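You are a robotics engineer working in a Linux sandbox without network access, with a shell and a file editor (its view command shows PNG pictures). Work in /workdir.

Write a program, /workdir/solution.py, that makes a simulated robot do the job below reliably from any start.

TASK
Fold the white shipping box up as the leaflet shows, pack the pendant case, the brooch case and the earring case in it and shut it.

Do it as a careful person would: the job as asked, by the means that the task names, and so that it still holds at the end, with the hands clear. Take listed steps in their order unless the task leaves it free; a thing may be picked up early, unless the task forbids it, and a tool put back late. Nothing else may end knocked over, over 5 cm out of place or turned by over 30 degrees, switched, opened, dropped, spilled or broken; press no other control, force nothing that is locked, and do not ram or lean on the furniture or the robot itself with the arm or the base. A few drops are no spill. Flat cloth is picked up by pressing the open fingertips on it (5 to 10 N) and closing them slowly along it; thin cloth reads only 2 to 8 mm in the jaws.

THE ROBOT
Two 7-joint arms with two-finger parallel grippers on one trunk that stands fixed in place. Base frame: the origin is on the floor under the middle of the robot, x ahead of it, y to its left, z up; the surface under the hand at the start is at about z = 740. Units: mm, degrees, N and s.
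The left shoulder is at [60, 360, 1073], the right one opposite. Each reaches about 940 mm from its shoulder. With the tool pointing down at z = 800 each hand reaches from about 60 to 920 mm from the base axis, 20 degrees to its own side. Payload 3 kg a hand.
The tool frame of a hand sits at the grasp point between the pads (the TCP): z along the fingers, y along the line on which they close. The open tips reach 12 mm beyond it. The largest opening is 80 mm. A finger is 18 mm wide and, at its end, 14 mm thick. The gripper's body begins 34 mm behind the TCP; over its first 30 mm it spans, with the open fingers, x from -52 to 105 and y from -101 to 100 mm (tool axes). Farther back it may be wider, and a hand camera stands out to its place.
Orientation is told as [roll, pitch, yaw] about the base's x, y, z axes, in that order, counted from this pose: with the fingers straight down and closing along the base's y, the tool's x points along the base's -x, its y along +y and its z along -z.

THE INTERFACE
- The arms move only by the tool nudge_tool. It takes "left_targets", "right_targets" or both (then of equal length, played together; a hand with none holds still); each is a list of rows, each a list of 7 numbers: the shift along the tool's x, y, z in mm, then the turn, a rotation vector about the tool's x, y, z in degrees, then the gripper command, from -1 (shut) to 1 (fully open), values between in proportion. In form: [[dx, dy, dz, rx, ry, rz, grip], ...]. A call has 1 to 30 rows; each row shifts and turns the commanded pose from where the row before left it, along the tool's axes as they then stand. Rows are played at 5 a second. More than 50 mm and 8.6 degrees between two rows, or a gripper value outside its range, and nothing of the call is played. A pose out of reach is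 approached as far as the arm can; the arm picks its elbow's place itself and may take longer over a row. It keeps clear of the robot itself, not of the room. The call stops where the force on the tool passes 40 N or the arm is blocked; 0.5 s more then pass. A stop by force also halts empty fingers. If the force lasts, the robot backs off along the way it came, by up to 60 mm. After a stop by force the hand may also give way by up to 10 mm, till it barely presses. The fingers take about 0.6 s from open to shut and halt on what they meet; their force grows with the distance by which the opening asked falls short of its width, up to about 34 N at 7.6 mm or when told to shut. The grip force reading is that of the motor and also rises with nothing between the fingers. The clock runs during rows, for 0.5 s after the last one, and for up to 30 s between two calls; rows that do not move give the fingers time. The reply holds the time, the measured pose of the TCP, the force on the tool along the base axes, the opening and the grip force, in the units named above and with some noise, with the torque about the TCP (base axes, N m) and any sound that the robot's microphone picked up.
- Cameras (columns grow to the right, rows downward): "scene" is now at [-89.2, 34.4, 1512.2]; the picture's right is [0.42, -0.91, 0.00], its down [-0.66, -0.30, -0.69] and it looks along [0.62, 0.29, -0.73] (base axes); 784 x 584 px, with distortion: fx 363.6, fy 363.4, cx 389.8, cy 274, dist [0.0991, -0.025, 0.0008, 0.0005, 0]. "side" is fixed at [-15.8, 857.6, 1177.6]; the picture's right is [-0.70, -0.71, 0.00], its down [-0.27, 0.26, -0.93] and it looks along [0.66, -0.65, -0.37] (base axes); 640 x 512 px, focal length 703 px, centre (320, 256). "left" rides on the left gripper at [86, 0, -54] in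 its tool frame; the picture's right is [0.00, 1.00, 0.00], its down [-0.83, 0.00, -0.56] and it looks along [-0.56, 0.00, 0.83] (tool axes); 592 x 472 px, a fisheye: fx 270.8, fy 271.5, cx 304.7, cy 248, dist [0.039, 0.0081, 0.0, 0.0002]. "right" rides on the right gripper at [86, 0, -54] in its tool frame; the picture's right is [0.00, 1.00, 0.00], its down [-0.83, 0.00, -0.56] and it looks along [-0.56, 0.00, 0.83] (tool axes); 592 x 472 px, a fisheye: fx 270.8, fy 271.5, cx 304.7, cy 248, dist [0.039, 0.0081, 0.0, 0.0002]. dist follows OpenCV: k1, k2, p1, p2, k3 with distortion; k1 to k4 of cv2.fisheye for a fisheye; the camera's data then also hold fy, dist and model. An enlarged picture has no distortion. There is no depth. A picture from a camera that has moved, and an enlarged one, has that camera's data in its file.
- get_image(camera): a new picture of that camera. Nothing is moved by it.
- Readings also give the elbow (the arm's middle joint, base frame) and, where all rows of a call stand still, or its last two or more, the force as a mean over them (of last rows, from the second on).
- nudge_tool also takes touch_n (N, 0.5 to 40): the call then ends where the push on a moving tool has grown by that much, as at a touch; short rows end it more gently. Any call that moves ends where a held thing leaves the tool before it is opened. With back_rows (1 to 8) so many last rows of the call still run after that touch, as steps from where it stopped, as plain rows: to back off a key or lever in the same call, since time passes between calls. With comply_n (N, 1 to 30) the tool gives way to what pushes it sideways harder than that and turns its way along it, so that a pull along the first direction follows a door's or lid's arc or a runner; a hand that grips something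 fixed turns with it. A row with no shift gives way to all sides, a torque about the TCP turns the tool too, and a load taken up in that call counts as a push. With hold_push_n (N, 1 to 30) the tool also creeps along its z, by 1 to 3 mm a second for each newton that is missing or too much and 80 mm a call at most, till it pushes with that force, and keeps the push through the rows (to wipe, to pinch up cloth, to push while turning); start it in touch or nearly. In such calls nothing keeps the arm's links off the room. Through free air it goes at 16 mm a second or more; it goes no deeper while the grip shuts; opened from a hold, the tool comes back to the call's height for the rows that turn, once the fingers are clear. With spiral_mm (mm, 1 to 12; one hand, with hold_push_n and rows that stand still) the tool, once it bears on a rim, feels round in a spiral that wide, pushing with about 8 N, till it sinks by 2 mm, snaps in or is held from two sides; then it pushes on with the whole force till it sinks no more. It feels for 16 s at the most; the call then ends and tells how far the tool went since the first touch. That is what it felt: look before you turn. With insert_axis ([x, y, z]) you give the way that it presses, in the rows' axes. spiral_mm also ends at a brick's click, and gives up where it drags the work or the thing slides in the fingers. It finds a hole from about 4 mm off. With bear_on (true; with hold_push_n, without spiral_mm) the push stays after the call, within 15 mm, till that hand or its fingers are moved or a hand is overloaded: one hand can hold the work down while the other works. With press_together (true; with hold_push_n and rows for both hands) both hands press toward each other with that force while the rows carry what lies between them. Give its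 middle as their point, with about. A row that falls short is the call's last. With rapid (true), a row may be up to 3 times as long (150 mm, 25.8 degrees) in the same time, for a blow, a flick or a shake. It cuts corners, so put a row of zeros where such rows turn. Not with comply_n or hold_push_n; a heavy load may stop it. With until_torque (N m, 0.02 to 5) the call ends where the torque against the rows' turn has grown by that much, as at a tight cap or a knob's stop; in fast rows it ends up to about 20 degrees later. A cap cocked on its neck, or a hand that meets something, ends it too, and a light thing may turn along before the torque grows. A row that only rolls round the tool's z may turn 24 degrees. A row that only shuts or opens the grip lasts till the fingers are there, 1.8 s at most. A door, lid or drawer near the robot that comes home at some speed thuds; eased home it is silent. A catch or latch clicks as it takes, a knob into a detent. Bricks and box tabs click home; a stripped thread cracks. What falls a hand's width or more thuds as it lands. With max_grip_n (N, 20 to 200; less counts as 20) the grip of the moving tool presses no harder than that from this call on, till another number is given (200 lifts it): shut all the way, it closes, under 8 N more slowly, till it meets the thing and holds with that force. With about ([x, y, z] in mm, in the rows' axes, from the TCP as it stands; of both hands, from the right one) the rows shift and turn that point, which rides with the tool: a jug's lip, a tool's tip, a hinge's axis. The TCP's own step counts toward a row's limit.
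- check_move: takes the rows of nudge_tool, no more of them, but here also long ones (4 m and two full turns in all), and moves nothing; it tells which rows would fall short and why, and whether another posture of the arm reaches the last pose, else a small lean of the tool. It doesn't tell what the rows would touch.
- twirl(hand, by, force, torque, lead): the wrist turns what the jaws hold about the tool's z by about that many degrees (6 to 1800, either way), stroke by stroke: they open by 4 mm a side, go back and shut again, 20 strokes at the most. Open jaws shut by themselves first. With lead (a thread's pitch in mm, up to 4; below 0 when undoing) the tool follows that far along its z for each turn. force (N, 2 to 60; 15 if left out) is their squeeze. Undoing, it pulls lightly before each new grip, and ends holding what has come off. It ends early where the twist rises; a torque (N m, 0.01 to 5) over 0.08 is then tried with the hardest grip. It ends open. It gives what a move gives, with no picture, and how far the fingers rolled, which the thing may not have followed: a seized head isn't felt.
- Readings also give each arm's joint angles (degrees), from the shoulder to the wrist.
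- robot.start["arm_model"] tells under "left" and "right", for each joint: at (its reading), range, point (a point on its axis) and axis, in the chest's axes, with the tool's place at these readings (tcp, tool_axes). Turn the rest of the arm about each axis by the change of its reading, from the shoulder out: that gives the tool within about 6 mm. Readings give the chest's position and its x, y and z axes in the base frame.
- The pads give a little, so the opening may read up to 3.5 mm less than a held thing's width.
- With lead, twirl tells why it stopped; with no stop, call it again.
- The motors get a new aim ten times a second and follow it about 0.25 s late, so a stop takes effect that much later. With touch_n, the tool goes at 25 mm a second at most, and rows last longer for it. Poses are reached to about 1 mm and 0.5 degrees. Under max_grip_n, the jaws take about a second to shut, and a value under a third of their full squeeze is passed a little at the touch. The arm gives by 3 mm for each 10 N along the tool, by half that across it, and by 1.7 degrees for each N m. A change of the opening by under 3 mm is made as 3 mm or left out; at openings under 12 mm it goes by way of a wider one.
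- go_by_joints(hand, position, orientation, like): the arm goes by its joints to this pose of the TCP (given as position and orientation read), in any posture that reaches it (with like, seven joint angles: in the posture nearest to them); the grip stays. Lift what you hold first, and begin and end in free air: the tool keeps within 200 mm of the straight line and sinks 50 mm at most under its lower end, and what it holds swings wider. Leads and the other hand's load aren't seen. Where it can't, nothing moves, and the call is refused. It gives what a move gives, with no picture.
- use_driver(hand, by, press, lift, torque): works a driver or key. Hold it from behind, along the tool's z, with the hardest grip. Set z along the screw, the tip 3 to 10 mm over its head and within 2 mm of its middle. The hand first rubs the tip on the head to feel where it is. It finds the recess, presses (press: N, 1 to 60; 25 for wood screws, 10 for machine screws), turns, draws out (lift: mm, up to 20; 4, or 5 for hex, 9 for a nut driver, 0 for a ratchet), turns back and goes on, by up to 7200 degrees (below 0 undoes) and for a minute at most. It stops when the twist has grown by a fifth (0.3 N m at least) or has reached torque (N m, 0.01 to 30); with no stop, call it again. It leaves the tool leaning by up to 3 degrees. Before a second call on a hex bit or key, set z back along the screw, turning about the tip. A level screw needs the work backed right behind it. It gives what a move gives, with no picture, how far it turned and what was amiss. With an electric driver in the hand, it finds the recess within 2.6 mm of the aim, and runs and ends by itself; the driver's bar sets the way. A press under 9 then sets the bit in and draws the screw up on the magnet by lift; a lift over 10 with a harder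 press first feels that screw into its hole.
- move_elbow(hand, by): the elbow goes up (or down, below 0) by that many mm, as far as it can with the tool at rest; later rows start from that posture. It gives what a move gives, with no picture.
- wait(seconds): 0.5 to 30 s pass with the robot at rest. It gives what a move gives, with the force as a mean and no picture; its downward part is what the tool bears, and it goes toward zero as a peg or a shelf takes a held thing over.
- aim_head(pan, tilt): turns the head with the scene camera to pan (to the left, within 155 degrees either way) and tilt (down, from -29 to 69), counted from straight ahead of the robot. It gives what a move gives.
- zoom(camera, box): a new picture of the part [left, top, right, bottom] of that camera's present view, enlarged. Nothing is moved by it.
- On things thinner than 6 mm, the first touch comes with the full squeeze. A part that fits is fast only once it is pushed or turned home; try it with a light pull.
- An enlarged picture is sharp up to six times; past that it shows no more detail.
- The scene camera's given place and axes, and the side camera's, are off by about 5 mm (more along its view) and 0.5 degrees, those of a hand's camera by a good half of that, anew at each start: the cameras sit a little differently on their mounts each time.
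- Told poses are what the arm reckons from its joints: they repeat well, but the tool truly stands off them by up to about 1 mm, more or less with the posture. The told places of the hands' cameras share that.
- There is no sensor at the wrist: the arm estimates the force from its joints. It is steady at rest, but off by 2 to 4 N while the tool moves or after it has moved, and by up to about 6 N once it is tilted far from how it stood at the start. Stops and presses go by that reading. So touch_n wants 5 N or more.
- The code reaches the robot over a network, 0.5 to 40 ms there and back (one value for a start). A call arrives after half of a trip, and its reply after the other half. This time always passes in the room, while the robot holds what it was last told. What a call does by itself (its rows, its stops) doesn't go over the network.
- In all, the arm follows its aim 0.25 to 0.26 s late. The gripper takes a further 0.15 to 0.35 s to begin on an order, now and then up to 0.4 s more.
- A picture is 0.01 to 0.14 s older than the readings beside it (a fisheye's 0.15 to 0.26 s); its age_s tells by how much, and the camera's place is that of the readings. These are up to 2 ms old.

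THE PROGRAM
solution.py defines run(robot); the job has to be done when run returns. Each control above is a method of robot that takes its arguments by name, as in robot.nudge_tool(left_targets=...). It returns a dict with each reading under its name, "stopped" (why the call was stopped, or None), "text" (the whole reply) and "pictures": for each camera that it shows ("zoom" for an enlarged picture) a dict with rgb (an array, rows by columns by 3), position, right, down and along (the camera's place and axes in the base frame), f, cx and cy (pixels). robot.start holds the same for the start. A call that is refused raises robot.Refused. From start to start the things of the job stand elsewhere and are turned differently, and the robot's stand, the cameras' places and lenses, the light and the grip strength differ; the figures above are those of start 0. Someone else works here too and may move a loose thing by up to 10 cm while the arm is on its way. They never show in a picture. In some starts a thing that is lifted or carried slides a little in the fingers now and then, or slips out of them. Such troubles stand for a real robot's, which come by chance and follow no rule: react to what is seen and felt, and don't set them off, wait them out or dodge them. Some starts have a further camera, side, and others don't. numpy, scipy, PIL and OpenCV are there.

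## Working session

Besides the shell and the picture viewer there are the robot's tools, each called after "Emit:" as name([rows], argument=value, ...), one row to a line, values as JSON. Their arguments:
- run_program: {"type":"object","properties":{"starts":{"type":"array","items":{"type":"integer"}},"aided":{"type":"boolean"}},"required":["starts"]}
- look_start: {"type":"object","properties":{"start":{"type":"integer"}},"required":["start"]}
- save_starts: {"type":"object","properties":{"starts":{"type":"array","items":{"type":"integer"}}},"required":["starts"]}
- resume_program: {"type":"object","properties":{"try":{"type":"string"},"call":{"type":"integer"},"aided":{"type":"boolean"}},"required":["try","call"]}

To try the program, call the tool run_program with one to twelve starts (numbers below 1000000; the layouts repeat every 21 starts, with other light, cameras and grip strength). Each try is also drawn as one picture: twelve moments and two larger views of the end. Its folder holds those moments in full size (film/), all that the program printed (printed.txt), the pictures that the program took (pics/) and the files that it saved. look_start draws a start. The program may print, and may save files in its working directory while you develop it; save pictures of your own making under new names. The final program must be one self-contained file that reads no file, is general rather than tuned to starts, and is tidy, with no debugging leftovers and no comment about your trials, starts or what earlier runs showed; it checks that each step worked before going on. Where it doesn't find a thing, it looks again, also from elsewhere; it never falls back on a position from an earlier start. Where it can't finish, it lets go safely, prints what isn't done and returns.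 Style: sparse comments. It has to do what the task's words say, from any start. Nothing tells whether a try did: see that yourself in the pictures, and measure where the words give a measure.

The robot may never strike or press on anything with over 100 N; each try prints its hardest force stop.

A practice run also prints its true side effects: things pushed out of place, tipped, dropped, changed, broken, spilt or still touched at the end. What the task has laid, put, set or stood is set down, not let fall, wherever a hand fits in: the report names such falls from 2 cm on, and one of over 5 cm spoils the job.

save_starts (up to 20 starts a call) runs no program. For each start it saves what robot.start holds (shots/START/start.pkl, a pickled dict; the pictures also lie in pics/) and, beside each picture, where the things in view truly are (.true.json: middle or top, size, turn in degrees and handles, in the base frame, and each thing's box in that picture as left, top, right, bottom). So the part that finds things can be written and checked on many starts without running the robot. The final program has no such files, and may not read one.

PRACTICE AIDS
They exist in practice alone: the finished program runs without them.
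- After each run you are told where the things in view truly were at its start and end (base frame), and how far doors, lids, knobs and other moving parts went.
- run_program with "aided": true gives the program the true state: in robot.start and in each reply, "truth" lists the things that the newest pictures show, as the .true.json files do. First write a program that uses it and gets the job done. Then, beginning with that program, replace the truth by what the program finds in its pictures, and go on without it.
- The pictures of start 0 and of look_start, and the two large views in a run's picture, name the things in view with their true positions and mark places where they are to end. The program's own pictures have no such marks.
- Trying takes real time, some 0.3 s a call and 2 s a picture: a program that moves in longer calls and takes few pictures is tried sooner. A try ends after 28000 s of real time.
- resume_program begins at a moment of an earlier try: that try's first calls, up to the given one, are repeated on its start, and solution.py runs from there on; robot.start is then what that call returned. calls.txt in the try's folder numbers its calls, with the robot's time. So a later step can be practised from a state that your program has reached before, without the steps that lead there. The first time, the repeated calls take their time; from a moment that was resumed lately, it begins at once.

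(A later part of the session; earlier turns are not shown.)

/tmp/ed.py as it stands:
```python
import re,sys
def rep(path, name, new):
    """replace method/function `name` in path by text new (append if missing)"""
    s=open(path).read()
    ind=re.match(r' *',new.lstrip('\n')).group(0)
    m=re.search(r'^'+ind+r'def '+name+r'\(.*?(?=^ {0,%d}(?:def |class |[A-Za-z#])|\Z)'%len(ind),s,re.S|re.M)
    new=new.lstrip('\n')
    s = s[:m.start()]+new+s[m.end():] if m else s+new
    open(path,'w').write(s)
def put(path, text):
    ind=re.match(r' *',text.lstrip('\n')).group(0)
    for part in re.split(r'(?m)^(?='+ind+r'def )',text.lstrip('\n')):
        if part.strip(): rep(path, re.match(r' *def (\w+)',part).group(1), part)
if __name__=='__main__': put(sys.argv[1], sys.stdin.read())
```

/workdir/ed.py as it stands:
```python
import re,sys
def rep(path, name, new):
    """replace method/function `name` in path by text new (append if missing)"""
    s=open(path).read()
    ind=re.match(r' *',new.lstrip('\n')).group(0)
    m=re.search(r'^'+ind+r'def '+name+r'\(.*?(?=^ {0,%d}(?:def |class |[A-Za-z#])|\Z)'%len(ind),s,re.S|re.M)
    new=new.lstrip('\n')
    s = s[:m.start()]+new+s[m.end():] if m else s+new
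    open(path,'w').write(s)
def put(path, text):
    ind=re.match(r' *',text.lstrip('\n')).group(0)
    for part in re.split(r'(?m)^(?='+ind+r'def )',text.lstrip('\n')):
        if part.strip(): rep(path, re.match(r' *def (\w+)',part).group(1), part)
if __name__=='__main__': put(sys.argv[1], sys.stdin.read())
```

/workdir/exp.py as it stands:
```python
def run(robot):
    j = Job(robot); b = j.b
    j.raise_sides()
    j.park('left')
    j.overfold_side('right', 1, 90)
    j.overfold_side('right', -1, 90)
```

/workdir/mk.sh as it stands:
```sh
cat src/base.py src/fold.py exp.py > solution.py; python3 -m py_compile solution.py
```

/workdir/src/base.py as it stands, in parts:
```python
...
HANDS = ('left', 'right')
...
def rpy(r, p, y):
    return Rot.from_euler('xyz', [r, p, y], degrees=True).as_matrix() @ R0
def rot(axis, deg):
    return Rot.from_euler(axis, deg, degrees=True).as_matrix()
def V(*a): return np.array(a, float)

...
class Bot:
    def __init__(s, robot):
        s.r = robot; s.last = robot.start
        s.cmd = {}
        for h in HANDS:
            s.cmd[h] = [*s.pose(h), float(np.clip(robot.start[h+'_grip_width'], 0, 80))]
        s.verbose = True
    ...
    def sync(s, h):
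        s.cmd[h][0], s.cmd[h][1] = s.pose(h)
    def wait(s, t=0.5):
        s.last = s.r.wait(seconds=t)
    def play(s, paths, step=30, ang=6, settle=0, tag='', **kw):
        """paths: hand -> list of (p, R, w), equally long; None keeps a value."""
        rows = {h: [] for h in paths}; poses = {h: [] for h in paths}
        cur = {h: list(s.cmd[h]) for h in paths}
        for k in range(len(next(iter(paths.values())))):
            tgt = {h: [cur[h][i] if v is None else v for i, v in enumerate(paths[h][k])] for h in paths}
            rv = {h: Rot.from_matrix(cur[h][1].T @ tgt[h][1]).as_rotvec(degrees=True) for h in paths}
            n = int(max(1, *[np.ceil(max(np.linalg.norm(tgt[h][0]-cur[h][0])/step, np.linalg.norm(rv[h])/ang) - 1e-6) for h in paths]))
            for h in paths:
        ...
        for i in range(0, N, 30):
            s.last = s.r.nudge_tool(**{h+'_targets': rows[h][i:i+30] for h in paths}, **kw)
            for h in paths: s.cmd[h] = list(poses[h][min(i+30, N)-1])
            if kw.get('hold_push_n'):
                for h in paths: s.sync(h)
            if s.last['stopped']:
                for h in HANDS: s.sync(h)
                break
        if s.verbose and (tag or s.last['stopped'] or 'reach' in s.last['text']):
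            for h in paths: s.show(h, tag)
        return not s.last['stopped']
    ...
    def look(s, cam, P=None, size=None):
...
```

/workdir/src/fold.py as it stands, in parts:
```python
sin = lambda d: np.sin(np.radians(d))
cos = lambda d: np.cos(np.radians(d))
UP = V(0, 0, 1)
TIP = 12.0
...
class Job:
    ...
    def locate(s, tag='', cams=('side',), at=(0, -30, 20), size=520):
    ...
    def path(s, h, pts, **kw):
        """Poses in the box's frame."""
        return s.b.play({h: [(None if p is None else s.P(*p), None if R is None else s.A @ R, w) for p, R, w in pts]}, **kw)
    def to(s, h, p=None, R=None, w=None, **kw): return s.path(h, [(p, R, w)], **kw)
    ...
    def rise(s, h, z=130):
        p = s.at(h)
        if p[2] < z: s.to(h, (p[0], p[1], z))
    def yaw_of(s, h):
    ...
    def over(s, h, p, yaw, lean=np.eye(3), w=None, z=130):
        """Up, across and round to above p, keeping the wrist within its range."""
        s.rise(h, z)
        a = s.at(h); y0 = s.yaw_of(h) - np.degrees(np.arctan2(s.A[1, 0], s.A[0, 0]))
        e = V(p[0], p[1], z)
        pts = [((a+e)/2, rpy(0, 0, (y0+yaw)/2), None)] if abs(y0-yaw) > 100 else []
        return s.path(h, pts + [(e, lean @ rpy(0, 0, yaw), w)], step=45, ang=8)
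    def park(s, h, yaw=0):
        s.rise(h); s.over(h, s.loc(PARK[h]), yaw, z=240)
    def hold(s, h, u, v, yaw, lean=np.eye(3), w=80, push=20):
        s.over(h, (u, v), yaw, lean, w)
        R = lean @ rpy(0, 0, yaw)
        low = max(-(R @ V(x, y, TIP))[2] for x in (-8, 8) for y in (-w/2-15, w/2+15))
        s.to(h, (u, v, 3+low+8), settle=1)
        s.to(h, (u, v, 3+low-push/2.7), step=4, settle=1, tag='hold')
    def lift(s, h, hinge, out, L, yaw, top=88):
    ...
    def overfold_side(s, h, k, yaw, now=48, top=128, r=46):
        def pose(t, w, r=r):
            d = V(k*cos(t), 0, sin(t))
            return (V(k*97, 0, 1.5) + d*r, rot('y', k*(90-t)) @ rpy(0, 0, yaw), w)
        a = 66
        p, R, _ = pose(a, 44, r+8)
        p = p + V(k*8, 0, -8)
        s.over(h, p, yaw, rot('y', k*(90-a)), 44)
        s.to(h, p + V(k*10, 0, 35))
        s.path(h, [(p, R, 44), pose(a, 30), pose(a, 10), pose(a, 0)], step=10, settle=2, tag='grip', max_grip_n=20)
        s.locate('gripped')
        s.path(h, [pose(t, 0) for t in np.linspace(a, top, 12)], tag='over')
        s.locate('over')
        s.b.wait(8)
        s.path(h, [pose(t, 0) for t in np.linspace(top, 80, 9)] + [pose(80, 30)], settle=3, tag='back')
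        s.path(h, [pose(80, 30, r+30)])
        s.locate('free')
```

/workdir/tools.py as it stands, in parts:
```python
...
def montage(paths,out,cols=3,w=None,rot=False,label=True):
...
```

```bash
cd /workdir; python3 ed.py src/fold.py <<'EOF'
    def lift(s, h, hinge, out, L, yaw, top=88):
        """Raises a flat flap by the friction of a finger's back on its edge."""
        hinge, out = V(*hinge), V(*out)
        def tcp(r, z): return (hinge + out*(r+13.5) + UP*(z+TIP), None, None)
        s.over(h, tcp(L+8, 0)[0], yaw, w=0)
        s.path(h, [tcp(L+4, 6)]); s.path(h, [tcp(L+4, 0), tcp(L-2, 0)], step=1.5, settle=1, tag='down')
        ax = [float(x) for x in np.round(s.b.cmd[h][1].T @ s.A @ -out, 2)]
        s.path(h, [tcp(L-2, 0)]*4 + [tcp(L*cos(t)-2, L*sin(t)) for t in np.arange(3, 31, 3)], step=4, settle=5, tag='rise', hold_push_n=11, insert_axis=ax)
        s.locate('risen')
        s.path(h, [tcp(L*cos(20), L*sin(20)), tcp(L+4, L*sin(12)), tcp(L+4, 1)], step=5)
        s.locate('rest')
        s.path(h, [tcp(L-3, 1)], step=1.5, tag='touch')
        s.path(h, [tcp(L*cos(t) + 1.5*sin(t) - 3*np.clip((80-t)/40, 0, 1), L*sin(min(t, 58))-5) for t in np.arange(12, top+1, 4)], step=5, settle=8, tag='lift')
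EOF
sed -i "s/j.park('left')/j.park('right', 90); j.park('left')/" exp.py; sh mk.sh
```

```text
(no output)
```

Emit:
resume_program(try="runs/017_start0", call=28, aided=true)

```text
start 0: the program ran to its end; ended at 157 s after 68 calls; force stops 0; side effects: none; picture: runs/021_start0/film.png
truly, at the start (base frame, mm): white shipping box middle [670.0, 120.0, 741.0], turned -180.0 degrees; pendant case middle [551.0, 537.0, 756.0], turned 163.0 degrees; white shipping box inside top [670.0, 118.0, 743.0], turned -180.0 degrees; brooch case middle [533.0, 454.0, 756.0], turned 168.0 degrees; earring case middle [516.0, 373.0, 756.0], turned 173.0 degrees; white shipping box right back ear middle [550.0, 25.0, 741.0], turned to 0.0 degrees (shut 90.0, open 0.0); white shipping box right lid wing middle [560.0, -69.0, 741.0], turned to 0.0 degrees (shut 90.0, open 0.0); order board middle [533.0, 454.0, 743.0], turned 168.0 degrees; white shipping box right side middle [549.0, 120.0, 741.0], turned to 0.0 degrees (shut 90.0, open 0.0); white shipping box back wall middle [670.0, 24.0, 741.0], turned to -0.0 degrees (shut 90.0, open 0.0); white shipping box lid middle [670.0, -66.0, 741.0], turned to 0.0 degrees (shut 90.0, open 0.0); white shipping box lid flap middle [670.0, -152.0, 741.0], turned to 0.0 degrees (shut 90.0, open 0.0); white shipping box right front ear middle [549.0, 217.0, 741.0], turned to -0.0 degrees (shut 90.0, open 0.0); white shipping box left lid wing middle [780.0, -69.0, 741.0], turned to 0.0 degrees (shut 90.0, open 0.0); white shipping box left back ear middle [790.0, 25.0, 741.0], turned to 0.0 degrees (shut 90.0, open 0.0); white shipping box front wall middle [670.0, 216.0, 741.0], turned to -0.0 degrees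 (shut 90.0, open 0.0)
truly, at the end (base frame, mm): white shipping box middle [468.0, -13.0, 742.0], turned -172.0 degrees; pendant case middle [551.0, 537.0, 756.0], turned 163.0 degrees; white shipping box inside top [468.0, -15.0, 743.0], turned -172.0 degrees; brooch case middle [533.0, 454.0, 756.0], turned 168.0 degrees; earring case middle [516.0, 373.0, 756.0], turned 173.0 degrees; white shipping box right side middle [367.0, -27.0, 765.0], turned to 76.8 degrees (shut 90.0, open 0.0); white shipping box right back ear middle [380.0, -121.0, 765.0], turned to 0.0 degrees (shut 90.0, open 0.0); white shipping box right front ear middle [353.0, 69.0, 765.0], turned to -0.0 degrees (shut 90.0, open 0.0); white shipping box back wall middle [481.0, -108.0, 742.0], turned to 0.0 degrees (shut 90.0, open 0.0); white shipping box front wall middle [454.0, 82.0, 742.0], turned to 0.0 degrees (shut 90.0, open 0.0); white shipping box wall top middle [451.0, 109.0, 742.0], turned to 0.0 degrees (shut 90.0, open 0.0); white shipping box inner wall middle [447.0, 136.0, 742.0], turned to 0.0 degrees (shut 90.0, open 0.0); white shipping box right lid wing middle [385.0, -216.0, 742.0], turned to 0.0 degrees (shut 90.0, open 0.0); white shipping box lid middle [494.0, -197.0, 742.0], turned to -0.0 degrees (shut 90.0, open 0.0); white shipping box left side middle [583.0, 3.0, 755.0], turned to 35.0 degrees (shut 90.0, open 0.0); white shipping box left back ear middle [596.0, -91.0, 755.0], turned to -0.0 degrees (shut 90.0, open 0.0)
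truly, parts that move: white shipping box right back ear turns from 90 (shut) to 0 (open) degrees: 0 at the start, 0 to 0 on the way, 0 at the end; white shipping box right lid wing turns from 90 (shut) to 0 (open) degrees: 0 at the start, 0 to 0 on the way, 0 at the end; white shipping box right side turns from 90 (shut) to 0 (open) degrees: 0 at the start, 0 to 130.6 on the way, 76.8 at the end; white shipping box back wall turns from 90 (shut) to 0 (open) degrees: -0 at the start, -0 to -0 on the way, 0 at the end; white shipping box lid turns from 90 (shut) to 0 (open) degrees: 0 at the start, 0 to 0 on the way, -0 at the end; white shipping box lid flap turns from 90 (shut) to 0 (open) degrees: 0 at the start, 0 to 0 on the way, 0 at the end; white shipping box right front ear turns from 90 (shut) to 0 (open) degrees: -0 at the start, -0 to -0 on the way, -0 at the end; white shipping box left lid wing turns from 90 (shut) to 0 (open) degrees: 0 at the start, 0 to 0 on the way, 0 at the end
   # before ([502.0, -7.0, 742.0], 5.0, 0) 
39.3 hold l p[511.8  18.8 757.9] e[ 0.  -0.1  9.7] 0.4 F[-4.1  0.6 25.6] w80.0 
46.0 down r p[347.4 -47.3 752.5] e[-0.9 -1.7 -0.1] 0.1 F[-3.3  0.2  2.9] w0.0 
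50.4 rise r p[357.3 -47.7 774.5] e[0. 0. 0.] 0.0 F[-10.7  -0.6  -0.8] w0.0 
   # risen ([506.0, -7.0, 741.0], 5.0, 0) rs=27
   # rest ([506.0, -6.0, 741.0], 5.0, 0) rs=10
54.4 touch r p[353.1 -43.1 754.7] e[-0.2  1.4  1.1] 0.2 F[-7.6 -2.   0.8] w0.0 
60.6 lift r p[396.6 -38.7 790.7] e[1.6 2.1 2.4] 0.5 F[-5.6  0.9  2.5] w0.0 
   # up ([506.0, -6.0, 741.0], 5.0, 0) rs=89
   # free ([505.0, -6.0, 742.0], 5.0, 0) rs=46
   # before ([505.0, -6.0, 742.0], 5.0, 0) rs=46
71.7 hold l p[490.6  17.8 757.7] e[-0.3 -0.   9.4] 0.4 F[-3.9  3.3 25.4] w80.0 
78.1 down r p[665.7 -15.  756.1] e[2.6 2.3 3.5] 0.4 F[-1.4  0.9  0. ] w0.0 
82.4 rise r p[605.  -21.1 779.2] e[0. 0. 0.] 0.0 F[ 6.5  1.  -1.4] w0.0 
   # risen ([506.0, -6.0, 741.0], 5.0, 0) rs=46
   # rest ([506.0, -6.0, 741.0], 5.0, 0) rs=46
87.7 touch r p[664.1 -16.3 755.7] e[1.  1.1 2.1] 0.9 F[7.8 4.1 0.3] w0.0 
93.8 lift r p[624.5 -20.3 799.2] e[ 3.1  0.7 10.9] 0.9 F[ 7.7 -2.9 17.4] w0.0 
   # up ([505.0, -7.0, 741.0], 5.0, 0) ls=79 rs=46
   # free ([505.0, -6.0, 742.0], 5.0, 0) ls=31 rs=46
114.7 grip r p[619.1   4.5 784.5] e[-1.2  0.4  0.4] 0.6 F[ 0.6 -0.1  0.2] w0.0 
   # gripped ([484.0, -11.0, 742.0], 7.0, 0) ls=37 rs=46
117.9 over r p[550.9  -2.2 777.5] e[-1.3  0.5 -0.8] 0.6 F[0.4 1.3 0.1] w0.0 
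   # over ([464.0, -14.0, 742.0], 8.0, 0) ls=35 rs=46
131.6 back r p[566.9   1.5 787.4] e[-1.1  0.9 -0. ] 0.8 F[-1.3  0.1  0.1] w30.0 
   # free ([464.0, -14.0, 742.0], 8.0, 0) ls=35 rs=46
140.7 grip r p[348.8 -29.8 783.7] e[-0.6  0.3 -0.4] 0.8 F[0.1 0.7 5. ] w3.6 
   # gripped ([475.0, -13.0, 741.0], 8.0, 0) ls=35 rs=51
143.7 over r p[408.6 -21.6 781.5] e[1.6 0.9 3.2] 0.7 F[ 3.2  0.4 13.5] w2.5 
   # over ([472.0, -13.0, 741.0], 8.0, 0) ls=35 rs=130
155.9 back r p[366.8 -27.5 785.5] e[-1.3  0.1 -1.9] 0.6 F[-0.6  0.9  1.9] w29.7 
   # free ([468.0, -13.0, 742.0], 8.0, 0) ls=35 rs=77
```

```bash
cd /workdir; python3 - <<'EOF'
s=open('src/base.py').read()
s=s.replace("""        s.cmd[h][0], s.cmd[h][1] = s.pose(h)
""","""        s.cmd[h][0], s.cmd[h][1] = s.pose(h)
        s.seen[h] = 0
    def trim(s, h):
        \"\"\"In free air the reading tells where the command stands.\"\"\"
        s.seen[h] += 1
        g = max(1/s.seen[h], 0.35)
        (p, R), c = s.pose(h), s.cmd[h]
        c[0] = c[0] + g*(p - c[0])
        c[1] = c[1] @ Rot.from_rotvec(g*Rot.from_matrix(c[1].T @ R).as_rotvec()).as_matrix()
""")
s=s.replace("        s.cmd = {}\n","        s.cmd = {}; s.seen = {h: 0 for h in HANDS}\n")
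s=s.replace("settle=0, tag='', **kw):","settle=0, tag='', free=False, **kw):")
s=s.replace("        if s.verbose and (tag","        if free:\n            for h in paths: s.trim(h)\n        if s.verbose and (tag")
open('src/base.py','w').write(s)
s=open('src/fold.py').read()
s=s.replace("if p[2] < z: s.to(h, (p[0], p[1], z))","if p[2] < z - 3: s.to(h, (p[0], p[1], z), free=True)")
s=s.replace("step=45, ang=8)","step=45, ang=8, free=True)")
s=s.replace("s.to(h, (u, v, 3+low+8), settle=1)","s.to(h, (u, v, 3+low+6), settle=1, free=True)")
s=s.replace("3+low-push/2.7), step=4","3+low-push/2.7), step=2.5")
s=s.replace("s.path(h, [tcp(L+4, 6)]);","s.path(h, [tcp(L+4, 6)], settle=1, free=True);")
s=s.replace("tcp(L+4, 1)], step=5)","tcp(L+4, 2)], step=5, free=True)")
s=s.replace("s.to(h, p + V(k*10, 0, 35))","s.to(h, p + V(k*10, 0, 35), free=True)")
s=s.replace(", max_grip_n=20)",")")
open('src/fold.py','w').write(s)
EOF
sh mk.sh
```

```text
(no output)
```

Emit:
resume_program(try="runs/017_start0", call=28, aided=true)

```text
start 0: the program ran to its end; ended at 154 s after 66 calls; force stops 0; side effects: none; picture: runs/022_start0/film.png
truly, at the start (base frame, mm): white shipping box middle [670.0, 120.0, 741.0], turned -180.0 degrees; pendant case middle [551.0, 537.0, 756.0], turned 163.0 degrees; white shipping box inside top [670.0, 118.0, 743.0], turned -180.0 degrees; brooch case middle [533.0, 454.0, 756.0], turned 168.0 degrees; earring case middle [516.0, 373.0, 756.0], turned 173.0 degrees; white shipping box right back ear middle [550.0, 25.0, 741.0], turned to 0.0 degrees (shut 90.0, open 0.0); white shipping box right lid wing middle [560.0, -69.0, 741.0], turned to 0.0 degrees (shut 90.0, open 0.0); order board middle [533.0,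 454.0, 743.0], turned 168.0 degrees; white shipping box right side middle [549.0, 120.0, 741.0], turned to 0.0 degrees (shut 90.0, open 0.0); white shipping box back wall middle [670.0, 24.0, 741.0], turned to -0.0 degrees (shut 90.0, open 0.0); white shipping box lid middle [670.0, -66.0, 741.0], turned to 0.0 degrees (shut 90.0, open 0.0); white shipping box lid flap middle [670.0, -152.0, 741.0], turned to 0.0 degrees (shut 90.0, open 0.0); white shipping box right front ear middle [549.0, 217.0, 741.0], turned to -0.0 degrees (shut 90.0, open 0.0); white shipping box left lid wing middle [780.0, -69.0, 741.0], turned to 0.0 degrees (shut 90.0, open 0.0); white shipping box left back ear middle [790.0, 25.0, 741.0], turned to 0.0 degrees (shut 90.0, open 0.0); white shipping box front wall middle [670.0, 216.0, 741.0], turned to -0.0 degrees (shut 90.0, open 0.0)
truly, at the end (base frame, mm): white shipping box middle [589.0, -22.0, 742.0], turned 176.0 degrees; pendant case middle [551.0, 537.0, 756.0], turned 163.0 degrees; white shipping box inside top [589.0, -24.0, 743.0], turned 176.0 degrees; brooch case middle [533.0, 454.0, 756.0], turned 168.0 degrees; earring case middle [516.0, 373.0, 756.0], turned 173.0 degrees; white shipping box right side middle [473.0, -14.0, 755.0], turned to 34.0 degrees (shut 90.0, open 0.0); white shipping box right back ear middle [467.0, -109.0, 755.0], turned to 0.0 degrees (shut 90.0, open 0.0); white shipping box right front ear middle [480.0, 83.0, 755.0], turned to -0.0 degrees (shut 90.0, open 0.0); white shipping box right lid wing middle [466.0, -203.0, 742.0], turned to 0.3 degrees (shut 90.0, open 0.0); white shipping box back wall middle [583.0, -118.0, 742.0], turned to -0.0 degrees (shut 90.0, open 0.0); white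 shipping box front wall middle [596.0, 74.0, 742.0], turned to 0.0 degrees (shut 90.0, open 0.0); white shipping box wall top middle [598.0, 101.0, 742.0], turned to 0.0 degrees (shut 90.0, open 0.0); white shipping box inner wall middle [600.0, 128.0, 742.0], turned to 0.0 degrees (shut 90.0, open 0.0); white shipping box lid middle [576.0, -208.0, 741.0], turned to -0.0 degrees (shut 90.0, open 0.0); order board middle [533.0, 454.0, 743.0], turned 168.0 degrees; white shipping box left side middle [705.0, -30.0, 756.0], turned to 36.2 degrees (shut 90.0, open 0.0)
truly, parts that move: white shipping box right back ear turns from 90 (shut) to 0 (open) degrees: 0 at the start, 0 to 0 on the way, 0 at the end; white shipping box right lid wing turns from 90 (shut) to 0 (open) degrees: 0 at the start, 0 to 0.3 on the way, 0.3 at the end; white shipping box right side turns from 90 (shut) to 0 (open) degrees: 0 at the start, 0 to 85.6 on the way, 34 at the end; white shipping box back wall turns from 90 (shut) to 0 (open) degrees: -0 at the start, -0 to -0 on the way, -0 at the end; white shipping box lid turns from 90 (shut) to 0 (open) degrees: 0 at the start, 0 to 0 on the way, -0 at the end; white shipping box lid flap turns from 90 (shut) to 0 (open) degrees: 0 at the start, 0 to 0 on the way, 0 at the end; white shipping box right front ear turns from 90 (shut) to 0 (open) degrees: -0 at the start, -0 to -0 on the way, -0 at the end; white shipping box left lid wing turns from 90 (shut) to 0 (open) degrees: 0 at the start, 0 to 0.3 on the way, 0.3 at the end
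   # before ([502.0, -7.0, 742.0], 5.0, 0) 
39.7 hold l p[512.4  18.4 757.9] e[ 0.6 -0.6  9.6] 0.4 F[-5.1  3.  28.5] w80.0 
47.2 down r p[347.5 -44.6 752.7] e[-0.8  0.9  0.1] 0.2 F[-3.2  0.9  0.3] w0.0 
51.5 rise r p[356.6 -45.  775.6] e[0. 0. 0.] 0.0 F[-9.8  0.6 -1.9] w0.0 
   # risen ([505.0, -7.0, 741.0], 5.0, 0) rs=28
   # rest ([505.0, -7.0, 741.0], 5.0, 0) rs=11
54.5 touch r p[351.7 -45.9 754. ] e[-0.6 -0.4  0.4] 0.0 F[-3.9  0.4 -0.2] w0.0 
60.6 lift r p[393.5 -42.  789.4] e[-0.5 -0.2  1.1] 0.1 F[-5.5  1.1  2.7] w0.0 
   # up ([505.0, -7.0, 741.0], 5.0, 0) rs=86
   # free ([505.0, -6.0, 742.0], 5.0, 0) rs=44
   # before ([505.0, -6.0, 742.0], 5.0, 0) rs=44
71.4 hold l p[490.9  17.4 757.8] e[ 0.1 -0.5  9.6] 0.3 F[-2.9  3.4 26.2] w80.0 
77.9 down r p[664.4 -16.6 753. ] e[1.3 0.6 0.4] 0.1 F[2.4 0.4 0.3] w0.0 
82.2 rise r p[655.9 -18.6 778.6] e[0. 0. 0.] 0.0 F[9.  0.3 0.6] w0.0 
   # risen ([504.0, -7.0, 741.0], 5.0, 0) ls=33 rs=44
   # rest ([504.0, -7.0, 741.0], 5.0, 0) ls=3 rs=44
85.3 touch r p[663.2 -17.  754.6] e[2.2 1.3 1. ] 0.3 F[6.6 4.7 1.1] w0.0 
91.5 lift r p[619.8 -22.4 788.6] e[ 0.3 -0.4  0.3] 0.0 F[3.1 1.6 2.7] w0.0 
   # up ([504.0, -7.0, 741.0], 5.0, 0) ls=87 rs=44
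   # free ([504.0, -7.0, 742.0], 5.0, 0) ls=45 rs=44
112.3 grip r p[619.5   3.4 784.8] e[0.3 0.3 0.7] 0.2 F[0.5 0.6 1.6] w2.8 
   # gripped ([488.0, -9.0, 741.0], 5.0, 0) ls=47 rs=44
114.8 over r p[562.8  -2.8 781.7] e[0. 0. 0.] 0.0 F[0.2 0.7 0.9] w0.0 stopped in row 11 (right hand): the held thing left the tool; the comm
   # over ([436.0, -13.0, 742.0], 5.0, 0) ls=36 rs=44
128.7 back r p[540.9  -3.5 787.7] e[0.3 0.3 0.3] 0.2 F[-0.9  0.9 -0.4] w30.0 
   # free ([436.0, -13.0, 742.0], 5.0, 0) ls=36 rs=44
136.7 grip r p[321.  -23.  785.1] e[0.3 0.1 1. ] 0.4 F[-1.7  0.   1.9] w2.6 
   # gripped ([453.0, -12.0, 741.0], 4.0, 0) ls=36 rs=46
139.1 over r p[369.9 -17.5 786.4] e[0. 0. 0.] 0.0 F[-0.9 -0.3  0.9] w0.0 stopped in row 9 (right hand): the held thing left the tool; the comma
   # over ([513.0, -8.0, 742.0], 4.0, 0) ls=36 rs=37
153.5 back r p[408.3 -15.4 786.8] e[ 0.  -0.1 -0.6] 0.4 F[-0.3  1.5  0.6] w30.0 
   # free ([589.0, -22.0, 742.0], -4.0, 0) ls=36 rs=34
```

```bash
cd /workdir; grep -n "zoom" runs/022_start0/calls.txt | tr '\n' ';'; python3 - <<'EOF'
s=open('src/fold.py').read()
s=s.replace("s.path(h, [tcp(L*cos(20), L*sin(20)), tcp(L+4, L*sin(12)), tcp(L+4, 2)], step=5, free=True)","s.path(h, [tcp(L+5, L*sin(28)), tcp(L+5, 2)], step=8, settle=1, free=True)")
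open('src/fold.py','w').write(s)
EOF
python3 ed.py src/fold.py <<'EOF'
    def press_over(s, h, hinge, out, L, yaw, now=44, top=134, dwell=8, r=36):
        """Pushes a raised flap on past upright with a finger's back and tip."""
        hinge, out = V(*hinge), V(*out)
        def tcp(a, z): return (hinge + out*(a+13.5) + UP*(z+TIP), None, None)
        def tip(t): return tcp(r*cos(t) + 1.5*sin(t), 1.5 + r*sin(t) - 1.5*cos(t))
        z0 = L*sin(now) - 9
        s.over(h, tcp(L+6, 0)[0], yaw, w=0)
        s.path(h, [tcp(L+6, z0)], settle=1, free=True)
        s.path(h, [tcp(L*cos(now)+1.5, z0)], step=4)
        s.path(h, [tcp(L*cos(t)+1.5*sin(t), z0 + (r+1.5-z0)*(sin(t)-sin(now))/(1-sin(now))) for t in np.linspace(now, 90, 8)[1:]] + [tip(t) for t in np.linspace(90, top, 9)[1:]], step=6, settle=1, tag='over')
        s.locate('over')
        s.b.wait(dwell)
        s.path(h, [tip(t) for t in np.linspace(top, 90, 6)[1:]] + [tcp(L*0.6, r+4)], step=8)
        s.rise(h)
        s.locate('free')
    def fold_ear(s, h, k, m, yaw, side=78, top=142, dwell=8, r=36, z=28):
        """Ear of side k (-1 near, 1 far) at end m (1 front, -1 back)."""
        axis = V(k*(97 + (z+8)*cos(side)), m*68, z+TIP)
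        def tcp(t, r=r, gap=0):
            d, n = V(-k*sin(t), m*cos(t), 0), V(k*cos(t), m*sin(t), 0)
            half = np.abs(rpy(0, 0, yaw).T @ n) @ V(7, 11.5, 0) + 2
            return (axis + d*r + n*(1.5+half+gap), None, None)
        s.over(h, tcp(0, gap=14)[0], yaw, w=0)
        s.path(h, [tcp(0, gap=14)], settle=1, free=True)
        s.path(h, [tcp(t) for t in np.linspace(0, 45, 6)], step=6, tag='ear45')
        s.locate('45')
        s.path(h, [tcp(t) for t in np.linspace(45, top, 12)], step=6, settle=1, tag='ear')
        s.locate('over')
        s.b.wait(dwell)
        s.path(h, [tcp(t) for t in np.linspace(top, 60, 7)[1:]], step=10)
        s.rise(h)
        s.locate('free')
EOF
cat > exp.py <<'EOF'
def run(robot):
    j = Job(robot); b = j.b
    j.C = V(504, -7, 740.6); j.locate('start')
    j.hold('left', 0, 150, 90, rot('x', -35), push=26)
    j.press_over('right', (97, 0, 0), (1, 0, 0), 48, 90)
    j.press_over('right', (-97, 0, 0), (-1, 0, 0), 48, 90)
    j.fold_ear('right', -1, -1, 90)
    j.fold_ear('right', 1, -1, 90)
    j.rise('left')
EOF
sh mk.sh
```

```text
7:7 9.5 s zoom;9:9 12.0 s zoom;11:11 14.6 s zoom;13:13 17.1 s zoom;16:16 20.1 s zoom;18:18 20.2 s zoom;20:20 20.3 s zoom;28:28 34.1 s zoom;30:30 34.2 s zoom;39:39 51.6 s zoom;41:41 53.3 s zoom;44:44 60.6 s zoom;48:48 64.2 s zoom;50:50 65.9 s zoom;59:59 82.2 s zoom;61:61 84.2 s zoom;64:64 91.5 s zoom;68:68 95.1 s zoom;77:77 112.3 s zoom;79:79 114.8 s zoom;83:83 129.6 s zoom;88:88 136.7 s zoom;90:90 139.1 s zoom;94:94 154.5 s zoom;
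```

Emit:
resume_program(try="runs/022_start0", call=68, aided=true)

```text
start 0: the program ran to its end; ended at 187 s after 45 calls; force stops 1, the hardest at 46 N; side effects: none; picture: runs/023_start0/film.png
truly, at the start (base frame, mm): white shipping box middle [670.0, 120.0, 741.0], turned -180.0 degrees; pendant case middle [551.0, 537.0, 756.0], turned 163.0 degrees; white shipping box inside top [670.0, 118.0, 743.0], turned -180.0 degrees; brooch case middle [533.0, 454.0, 756.0], turned 168.0 degrees; earring case middle [516.0, 373.0, 756.0], turned 173.0 degrees; white shipping box right back ear middle [550.0, 25.0, 741.0], turned to 0.0 degrees (shut 90.0, open 0.0); white shipping box right lid wing middle [560.0, -69.0, 741.0], turned to 0.0 degrees (shut 90.0, open 0.0); order board middle [533.0, 454.0, 743.0], turned 168.0 degrees; white shipping box right side middle [549.0, 120.0, 741.0], turned to 0.0 degrees (shut 90.0, open 0.0); white shipping box back wall middle [670.0, 24.0, 741.0], turned to -0.0 degrees (shut 90.0, open 0.0); white shipping box lid middle [670.0, -66.0, 741.0], turned to 0.0 degrees (shut 90.0, open 0.0); white shipping box lid flap middle [670.0, -152.0, 741.0], turned to 0.0 degrees (shut 90.0, open 0.0); white shipping box right front ear middle [549.0, 217.0, 741.0], turned to -0.0 degrees (shut 90.0, open 0.0); white shipping box left lid wing middle [780.0, -69.0, 741.0], turned to 0.0 degrees (shut 90.0, open 0.0); white shipping box left back ear middle [790.0, 25.0, 741.0], turned to 0.0 degrees (shut 90.0, open 0.0); white shipping box front wall middle [670.0, 216.0, 741.0], turned to -0.0 degrees (shut 90.0, open 0.0)
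truly, at the end (base frame, mm): white shipping box middle [542.0, 69.0, 742.0], turned -162.0 degrees; pendant case middle [551.0, 537.0, 756.0], turned 163.0 degrees; white shipping box inside top [543.0, 67.0, 743.0], turned -162.0 degrees; brooch case middle [533.0, 454.0, 756.0], turned 168.0 degrees; earring case middle [516.0, 373.0, 756.0], turned 173.0 degrees; white shipping box left back ear middle [643.0, 18.0, 773.0], turned to 65.1 degrees (shut 90.0, open 0.0); white shipping box front wall middle [513.0, 160.0, 742.0], turned to 0.4 degrees (shut 90.0, open 0.0); white shipping box wall top middle [505.0, 186.0, 742.0], turned to 0.1 degrees (shut 90.0, open 0.0); white shipping box right front ear middle [415.0, 130.0, 765.0], turned to -1.1 degrees (shut 90.0, open 0.0); white shipping box inner wall middle [496.0, 212.0, 742.0], turned to 0.1 degrees (shut 90.0, open 0.0); white shipping box left side middle [641.0, 100.0, 765.0], turned to 71.9 degrees (shut 90.0, open 0.0); white shipping box back wall middle [571.0, -23.0, 742.0], turned to -1.4 degrees (shut 90.0, open 0.0); white shipping box left lid wing middle [705.0, -78.0, 742.0], turned to 0.1 degrees (shut 90.0, open 0.0); white shipping box right side middle [445.0, 38.0, 765.0], turned to 76.6 degrees (shut 90.0, open 0.0); white shipping box left front ear middle [611.0, 193.0, 764.0], turned to 0.0 degrees (shut 90.0, open 0.0); white shipping box lid middle [599.0, -109.0, 742.0], turned to 1.0 degrees (shut 90.0, open 0.0)
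truly, parts that move: white shipping box right back ear turns from 90 (shut) to 0 (open) degrees: 0 at the start, 0 to 37.5 on the way, 37.5 at the end; white shipping box right lid wing turns from 90 (shut) to 0 (open) degrees: 0 at the start, 0 to 0.1 on the way, 0.1 at the end; white shipping box right side turns from 90 (shut) to 0 (open) degrees: 0 at the start, 0 to 130.4 on the way, 76.6 at the end; white shipping box back wall turns from 90 (shut) to 0 (open) degrees: -0 at the start, -2.9 to -0 on the way, -1.4 at the end; white shipping box lid turns from 90 (shut) to 0 (open) degrees: 0 at the start, 0 to 2.2 on the way, 1 at the end; white shipping box lid flap turns from 90 (shut) to 0 (open) degrees: 0 at the start, 0 to 0 on the way, 0 at the end; white shipping box right front ear turns from 90 (shut) to 0 (open) degrees: -0 at the start, -1.1 to -0 on the way, -1.1 at the end; white shipping box left lid wing turns from 90 (shut) to 0 (open) degrees: 0 at the start, 0 to 0.1 on the way, 0.1 at the end
   # start ([504.0, -7.0, 742.0], 5.0, 0) ls=45 rs=44
101.0 hold l p[491.4 142.2 757.8] e[ 0.5 -0.2  9.4] 0.2 F[-2.2  1.  27.5] w80.0 
108.8 over r p[590.1   0.8 782.9] e[-0.1  0.2  1.8] 0.1 F[ 2.5 -0.2  4. ] w0.0 
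   # over ([504.0, -7.0, 741.0], 5.0, 0) ls=131 rs=44
   # free ([504.0, -7.0, 742.0], 5.0, 0) ls=77 rs=44
129.8 over r p[418.  -14.3 783.2] e[0.3 0.3 2.1] 0.2 F[-2.8 -0.4  4.9] w0.0 
   # over ([504.0, -7.0, 742.0], 5.0, 0) ls=77 rs=130
   # free ([504.0, -7.0, 742.0], 5.0, 0) ls=77 rs=77
147.2 ear45 r p[ 421.8 -120.6  780.8] e[-0.9 -0.9  0.2] 0.2 F[-6.4 -0.6  1.9] w0.0 
   # 45 ([505.0, -7.0, 743.0], 5.0, 1) bw=-3 l=2 ls=77 rbe=25 rs=100
150.4 ear r p[ 446.7 -101.1  781.6] e[0. 0. 0.] 0.0 F[-0.9  1.5  0.8] w0.0 stopped in row 13 (right hand): the force on the tool passed its limit
   # over ([538.0, 27.0, 742.0], 12.0, 0) bw=-1 l=1 ls=77 rbe=15 rfe=-1 rs=79
   # free ([551.0, 53.0, 742.0], 14.0, 0) bw=-1 l=1 ls=77 rbe=38 rfe=-1 rs=77
169.3 ear45 r p[665.4 -27.3 781.1] e[ 0.9 -0.2  0.5] 0.2 F[3.5 0.5 0.1] w0.0 
   # 45 ([549.0, 51.0, 742.0], 14.0, 0) bw=-2 l=1 lbe=29 ls=97 rfe=-1 rs=77
173.5 ear r p[628.1  19.  780.7] e[ 0.  -0.2  0.1] 0.1 F[-0.4 -2.4  0.2] w0.0 
   # over ([542.0, 69.0, 742.0], 18.0, 0) bw=-2 l=1 lbe=107 ls=89 rfe=-1 rs=77
   # free ([542.0, 69.0, 742.0], 18.0, 0) bw=-1 l=1 lbe=65 ls=72 rfe=-1 rs=77
```

```bash
cd /workdir; cat > zs.sh <<'EOF'
tail -n ${2:-60} runs/$1*/calls.txt | grep zoom | awk '{printf "%s@%s ",$1,$2}'; echo; tail -1 runs/$1*/calls.txt
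EOF
sh zs.sh 023; python3 ed.py src/fold.py <<'EOF'
    def fold_ear(s, h, k, m, yaw, top=141, dwell=8, r=47, z=13):
        """Ear of side k (-1 near, 1 far) at end m (1 front, -1 back)."""
        axis = V(k*99, m*68, z+TIP)
        def tcp(t, gap=0):
            d, n = V(-k*sin(t), m*cos(t), 0), V(k*cos(t), m*sin(t), 0)
            return (axis + d*r + n*(10.5+gap), rpy(0, 0, yaw + k*m*t), 0)
        s.over(h, tcp(0, gap=22)[0], yaw, w=0)
        s.path(h, [tcp(0, gap=22)], settle=1, free=True)
        s.path(h, [tcp(0, 8)] + [tcp(t) for t in np.linspace(0, 45, 9)], step=6, tag='ear45')
        s.locate('45')
        s.path(h, [tcp(t) for t in np.linspace(45, top, 17)[1:]], step=8, settle=1, tag='ear')
        s.locate('over')
        s.b.wait(dwell)
        s.path(h, [tcp(t) for t in np.linspace(top, 65, 10)[1:]], step=12, ang=8.5)
        s.rise(h)
        s.locate('free')
EOF
cat > exp.py <<'EOF'
def run(robot):
    j = Job(robot); b = j.b
    j.C = V(504, -7, 740.6); j.locate('start')
    j.fold_ear('right', -1, -1, 0)
    j.fold_ear('right', 1, -1, 180)
    j.park('right', 90); j.park('left')
    j.hold('right', 0, -160, -90, rot('x', 35), push=26)
    j.fold_ear('left', -1, 1, 0)
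    j.fold_ear('left', 1, 1, -180)
    j.rise('right')
    j.locate('end', ('side', 'scene'))
EOF
sh mk.sh
```

```text
59@82.2 61@84.2 64@91.5 68@95.1 70@95.1 79@108.8 83@121.0 88@129.9 92@141.8 96@147.3 98@150.4 102@163.4 106@169.3 108@173.5 112@185.8 
113 187.2 s nudge_tool
```

```bash
cd /workdir; sed -i "s/j.hold('right', 0, -160, -90, rot('x', 35), push=26)/j.hold('right', 0, -160, 90, rot('x', 20), push=26)/" exp.py; sh mk.sh
```

```text
(no output)
```

Emit:
resume_program(try="runs/023_start0", call=92, aided=true)

```text
start 0: the program ran to its end; ended at 267 s after 57 calls; force stops 1, the hardest at 47 N; side effects: none; picture: runs/024_start0/film.png
truly, at the start (base frame, mm): white shipping box middle [670.0, 120.0, 741.0], turned -180.0 degrees; pendant case middle [551.0, 537.0, 756.0], turned 163.0 degrees; white shipping box inside top [670.0, 118.0, 743.0], turned -180.0 degrees; brooch case middle [533.0, 454.0, 756.0], turned 168.0 degrees; earring case middle [516.0, 373.0, 756.0], turned 173.0 degrees; white shipping box right back ear middle [550.0, 25.0, 741.0], turned to 0.0 degrees (shut 90.0, open 0.0); white shipping box right lid wing middle [560.0, -69.0, 741.0], turned to 0.0 degrees (shut 90.0, open 0.0); order board middle [533.0, 454.0, 743.0], turned 168.0 degrees; white shipping box right side middle [549.0, 120.0, 741.0], turned to 0.0 degrees (shut 90.0, open 0.0); white shipping box back wall middle [670.0, 24.0, 741.0], turned to -0.0 degrees (shut 90.0, open 0.0); white shipping box lid middle [670.0, -66.0, 741.0], turned to 0.0 degrees (shut 90.0, open 0.0); white shipping box lid flap middle [670.0, -152.0, 741.0], turned to 0.0 degrees (shut 90.0, open 0.0); white shipping box right front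 ear middle [549.0, 217.0, 741.0], turned to -0.0 degrees (shut 90.0, open 0.0); white shipping box left lid wing middle [780.0, -69.0, 741.0], turned to 0.0 degrees (shut 90.0, open 0.0); white shipping box left back ear middle [790.0, 25.0, 741.0], turned to 0.0 degrees (shut 90.0, open 0.0); white shipping box front wall middle [670.0, 216.0, 741.0], turned to -0.0 degrees (shut 90.0, open 0.0)
truly, at the end (base frame, mm): white shipping box middle [505.0, -5.0, 742.0], turned -175.0 degrees; pendant case middle [551.0, 537.0, 756.0], turned 163.0 degrees; white shipping box inside top [505.0, -7.0, 743.0], turned -175.0 degrees; brooch case middle [533.0, 454.0, 756.0], turned 168.0 degrees; earring case middle [516.0, 373.0, 756.0], turned 173.0 degrees; white shipping box left front ear middle [575.0, 73.0, 774.0], turned to 83.7 degrees (shut 90.0, open 0.0); white shipping box lid middle [521.0, -191.0, 742.0], turned to 0.0 degrees (shut 90.0, open 0.0); white shipping box front wall middle [497.0, 91.0, 742.0], turned to 0.0 degrees (shut 90.0, open 0.0); white shipping box wall top middle [494.0, 118.0, 742.0], turned to -0.3 degrees (shut 90.0, open 0.0); white shipping box back wall middle [513.0, -100.0, 742.0], turned to -0.0 degrees (shut 90.0, open 0.0); white shipping box left side middle [609.0, 4.0, 764.0], turned to 70.8 degrees (shut 90.0, open 0.0); white shipping box inner wall middle [492.0, 145.0, 742.0], turned to 0.4 degrees (shut 90.0, open 0.0); white shipping box right back ear middle [431.0, -83.0, 773.0], turned to 83.2 degrees (shut 90.0, open 0.0); white shipping box left back ear middle [590.0, -69.0, 773.0], turned to 84.3 degrees (shut 90.0, open 0.0); white shipping box lid flap middle [528.0, -276.0, 742.0], turned to 0.0 degrees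 (shut 90.0, open 0.0); white shipping box right front ear middle [421.0, 60.0, 774.0], turned to 82.4 degrees (shut 90.0, open 0.0)
truly, parts that move: white shipping box right back ear turns from 90 (shut) to 0 (open) degrees: 0 at the start, 0 to 140.9 on the way, 83.2 at the end; white shipping box right lid wing turns from 90 (shut) to 0 (open) degrees: 0 at the start, 0 to 0.1 on the way, 0.1 at the end; white shipping box right side turns from 90 (shut) to 0 (open) degrees: 0 at the start, 0 to 130.4 on the way, 69.7 at the end; white shipping box back wall turns from 90 (shut) to 0 (open) degrees: -0 at the start, -0.3 to 0.2 on the way, -0 at the end; white shipping box lid turns from 90 (shut) to 0 (open) degrees: 0 at the start, 0 to 0.1 on the way, 0 at the end; white shipping box lid flap turns from 90 (shut) to 0 (open) degrees: 0 at the start, 0 to 0 on the way, 0 at the end; white shipping box right front ear turns from 90 (shut) to 0 (open) degrees: -0 at the start, -0 to 140 on the way, 82.4 at the end; white shipping box left lid wing turns from 90 (shut) to 0 (open) degrees: 0 at the start, 0 to 0 on the way, 0 at the end
   # start ([504.0, -7.0, 742.0], 5.0, 0) ls=77 rs=77
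149.5 ear45 r p[ 440.2 -121.9  765.9] e[-0.4 -0.2  0.3] 0.1 F[-2.9 -0.4 -0.4] w0.0 
   # 45 ([504.0, -7.0, 742.0], 5.0, 0) rbe=44 rs=90
153.4 ear r p[446.1 -50.3 766. ] e[-0.2 -0.   0.4] 0.2 F[ 0.8 -1.1  0.1] w0.0 
   # over ([504.0, -7.0, 742.0], 5.0, 0) ls=77 rbe=141 rs=72
   # free ([504.0, -7.0, 742.0], 5.0, 0) ls=77 rbe=83 rs=72
174.2 ear45 r p[ 586.6 -108.9  765.5] e[ 0.3 -0.  -0.1] 0.4 F[ 0.8  0.3 -0.1] w0.0 
   # 45 ([504.0, -7.0, 742.0], 5.0, 0) lbe=44 ls=91 rbe=83
181.8 ear r p[568.5 -39.3 765.8] e[0.2 0.3 0.2] 0.3 F[-1.8 -0.6  0. ] w0.0 
   # over ([504.0, -7.0, 742.0], 5.0, 0) lbe=142 ls=76 rbe=83
   # free ([504.0, -7.0, 742.0], 5.0, 0) lbe=84 ls=75 rbe=83
196.5  r p[ 534.7 -148.2  982.8] e[0. 0. 0.] 0.0 F[-0.2  1.5  0.1] w0.0 stopped in row 4 (left hand): the force on the tool passed its limit a
197.2  l p[490.8 141.5 760.5] e[0. 0. 0.] 0.0 F[0.3 1.9 1. ] w80.0 stopped in row 1 (right hand): the arm was blocked (forearm on somethi
204.7  r p[ 535.3 -146.5  977.2] e[0. 0. 0.] 0.0 F[ 0.6 -0.4 -0.3] w40.0 stopped in row 2 (right hand): the arm was blocked (forearm on somethi
209.1 hold r p[ 518.  -165.5  755.1] e[0.  0.8 7.1] 0.7 F[-3.2 -0.1 19.4] w80.0 
216.3 ear45 l p[421.8  95.1 765.4] e[ 0.1  0.2 -0.2] 0.4 F[-1.8  1.9  0.5] w0.0 
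   # 45 ([505.0, -5.0, 742.0], 5.0, 0) rbe=83 rfe=44 rs=92
223.9 ear l p[440.6  27.7 765. ] e[-0.1  0.1 -0.6] 0.3 F[2.9 0.8 0.6] w0.0 
   # over ([505.0, -5.0, 742.0], 5.0, 0) lbe=84 rbe=83 rfe=140 rs=70
   # free ([505.0, -5.0, 742.0], 5.0, 0) lbe=84 rbe=83 rfe=82 rs=70
244.6 ear45 l p[569.1 109.7 765.4] e[ 0.7  0.  -0.2] 0.3 F[2.  2.  1.1] w0.0 
   # 45 ([505.0, -5.0, 742.0], 5.0, 0) lbe=84 lfe=44 ls=89
252.2 ear l p[562.8  38.1 765. ] e[ 0.1 -0.1 -0.6] 0.2 F[1.  2.4 1.4] w0.0 
   # over ([505.0, -5.0, 742.0], 5.0, 0) lbe=84 lfe=142 ls=71 rbe=83
   # free ([505.0, -5.0, 742.0], 5.0, 0) lbe=84 lfe=84 ls=71 rbe=83
   # end ([505.0, -5.0, 742.0], 5.0, 0) lbe=84 lfe=84 ls=71 rbe=83 rfe=82
```

```bash
cd /workdir; grep -n "stopped" runs/024_start0/printed.txt | cut -c60-400; sh zs.sh 024; ls runs/024_start0/film; python3 -c "
from tools import *
import glob
p=sorted(glob.glob('runs/024_start0/pics/*zoom.png'))
f=sorted(glob.glob('runs/024_start0/film/*'))
montage([p[-10],p[-9],p[-2],p[-1]],'v/a.png',cols=4,w=400)
"
```

```text
 1.5  0.1] w0.0 stopped in row 4 (left hand): the force on the tool passed its limit a
1. ] w80.0 stopped in row 1 (right hand): the arm was blocked (forearm on somethi
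-0.4 -0.3] w40.0 stopped in row 2 (right hand): the arm was blocked (forearm on somethi
92@141.8 94@141.9 98@149.5 100@153.4 104@165.6 108@174.2 111@181.9 115@194.1 127@216.3 130@224.0 134@236.2 138@244.6 141@252.2 145@265.2 147@266.8 149@266.8 
149 266.8 s zoom
00_95s.png
01_109s.png
02_117s.png
03_138s.png
04_146s.png
05_171s.png
06_181s.png
07_203s.png
08_216s.png
09_251s.png
10_265s.png
11_267s.png
```

View /workdir/runs/024_start0/film.png

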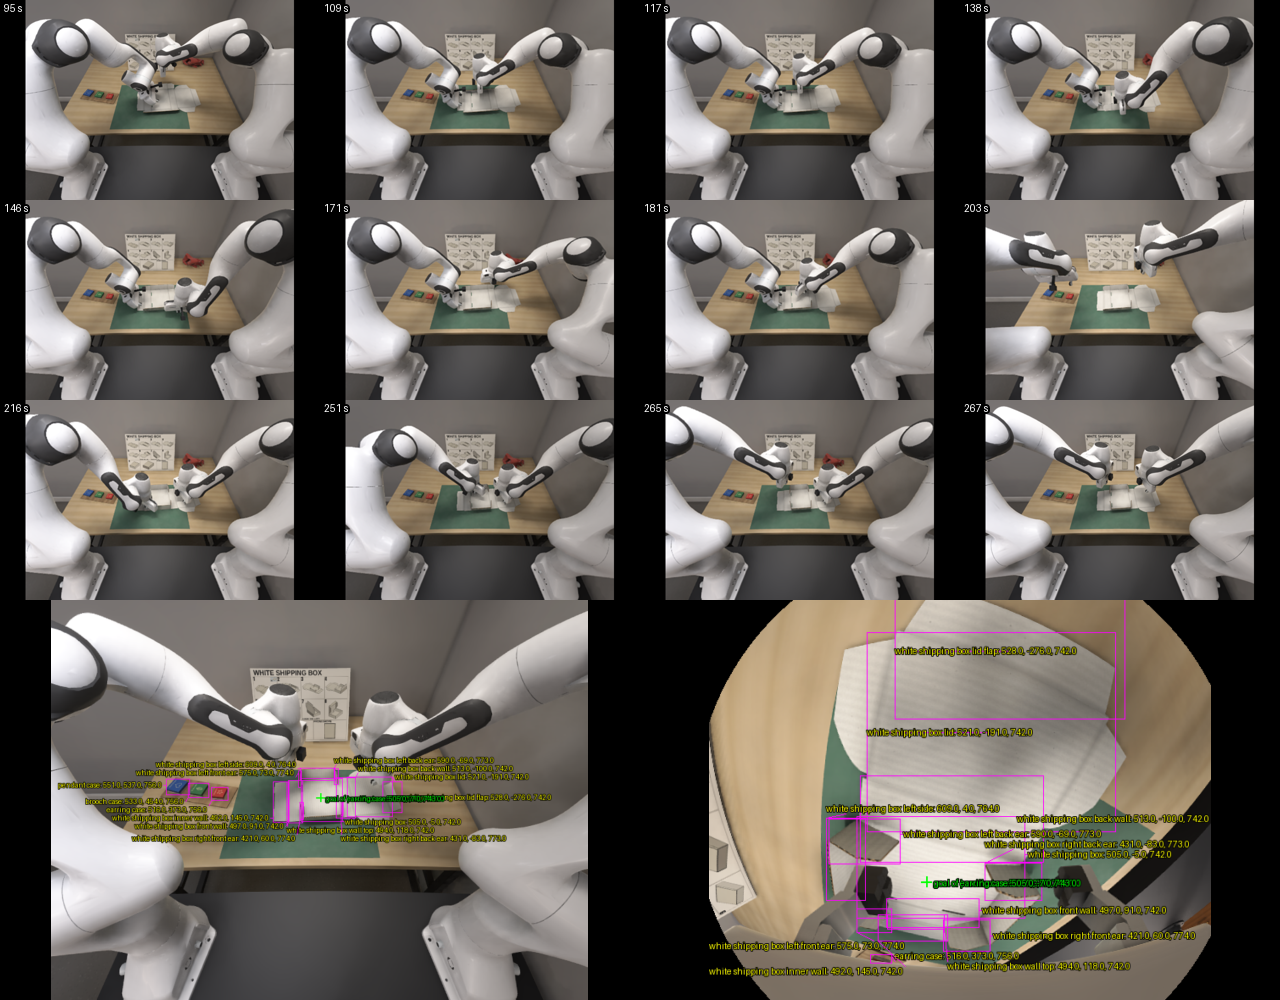

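```bash
cd /workdir; cat > exp.py <<'EOF'
def run(robot):
    j = Job(robot); b = j.b
    print(robot.start['text'])
    j.C = V(504, -7, 740.6)
    for pan, tilt in ((-90, 10), (-45, 5), (90, 10), (180-30, 15), (-150, 15)):
        robot.aim_head(pan=pan, tilt=tilt); b.look('scene')
    robot.aim_head(pan=0, tilt=50)
    j.park('right', 90)
    print(b.last['text'])
EOF
sh mk.sh
```

```text
(no output)
```

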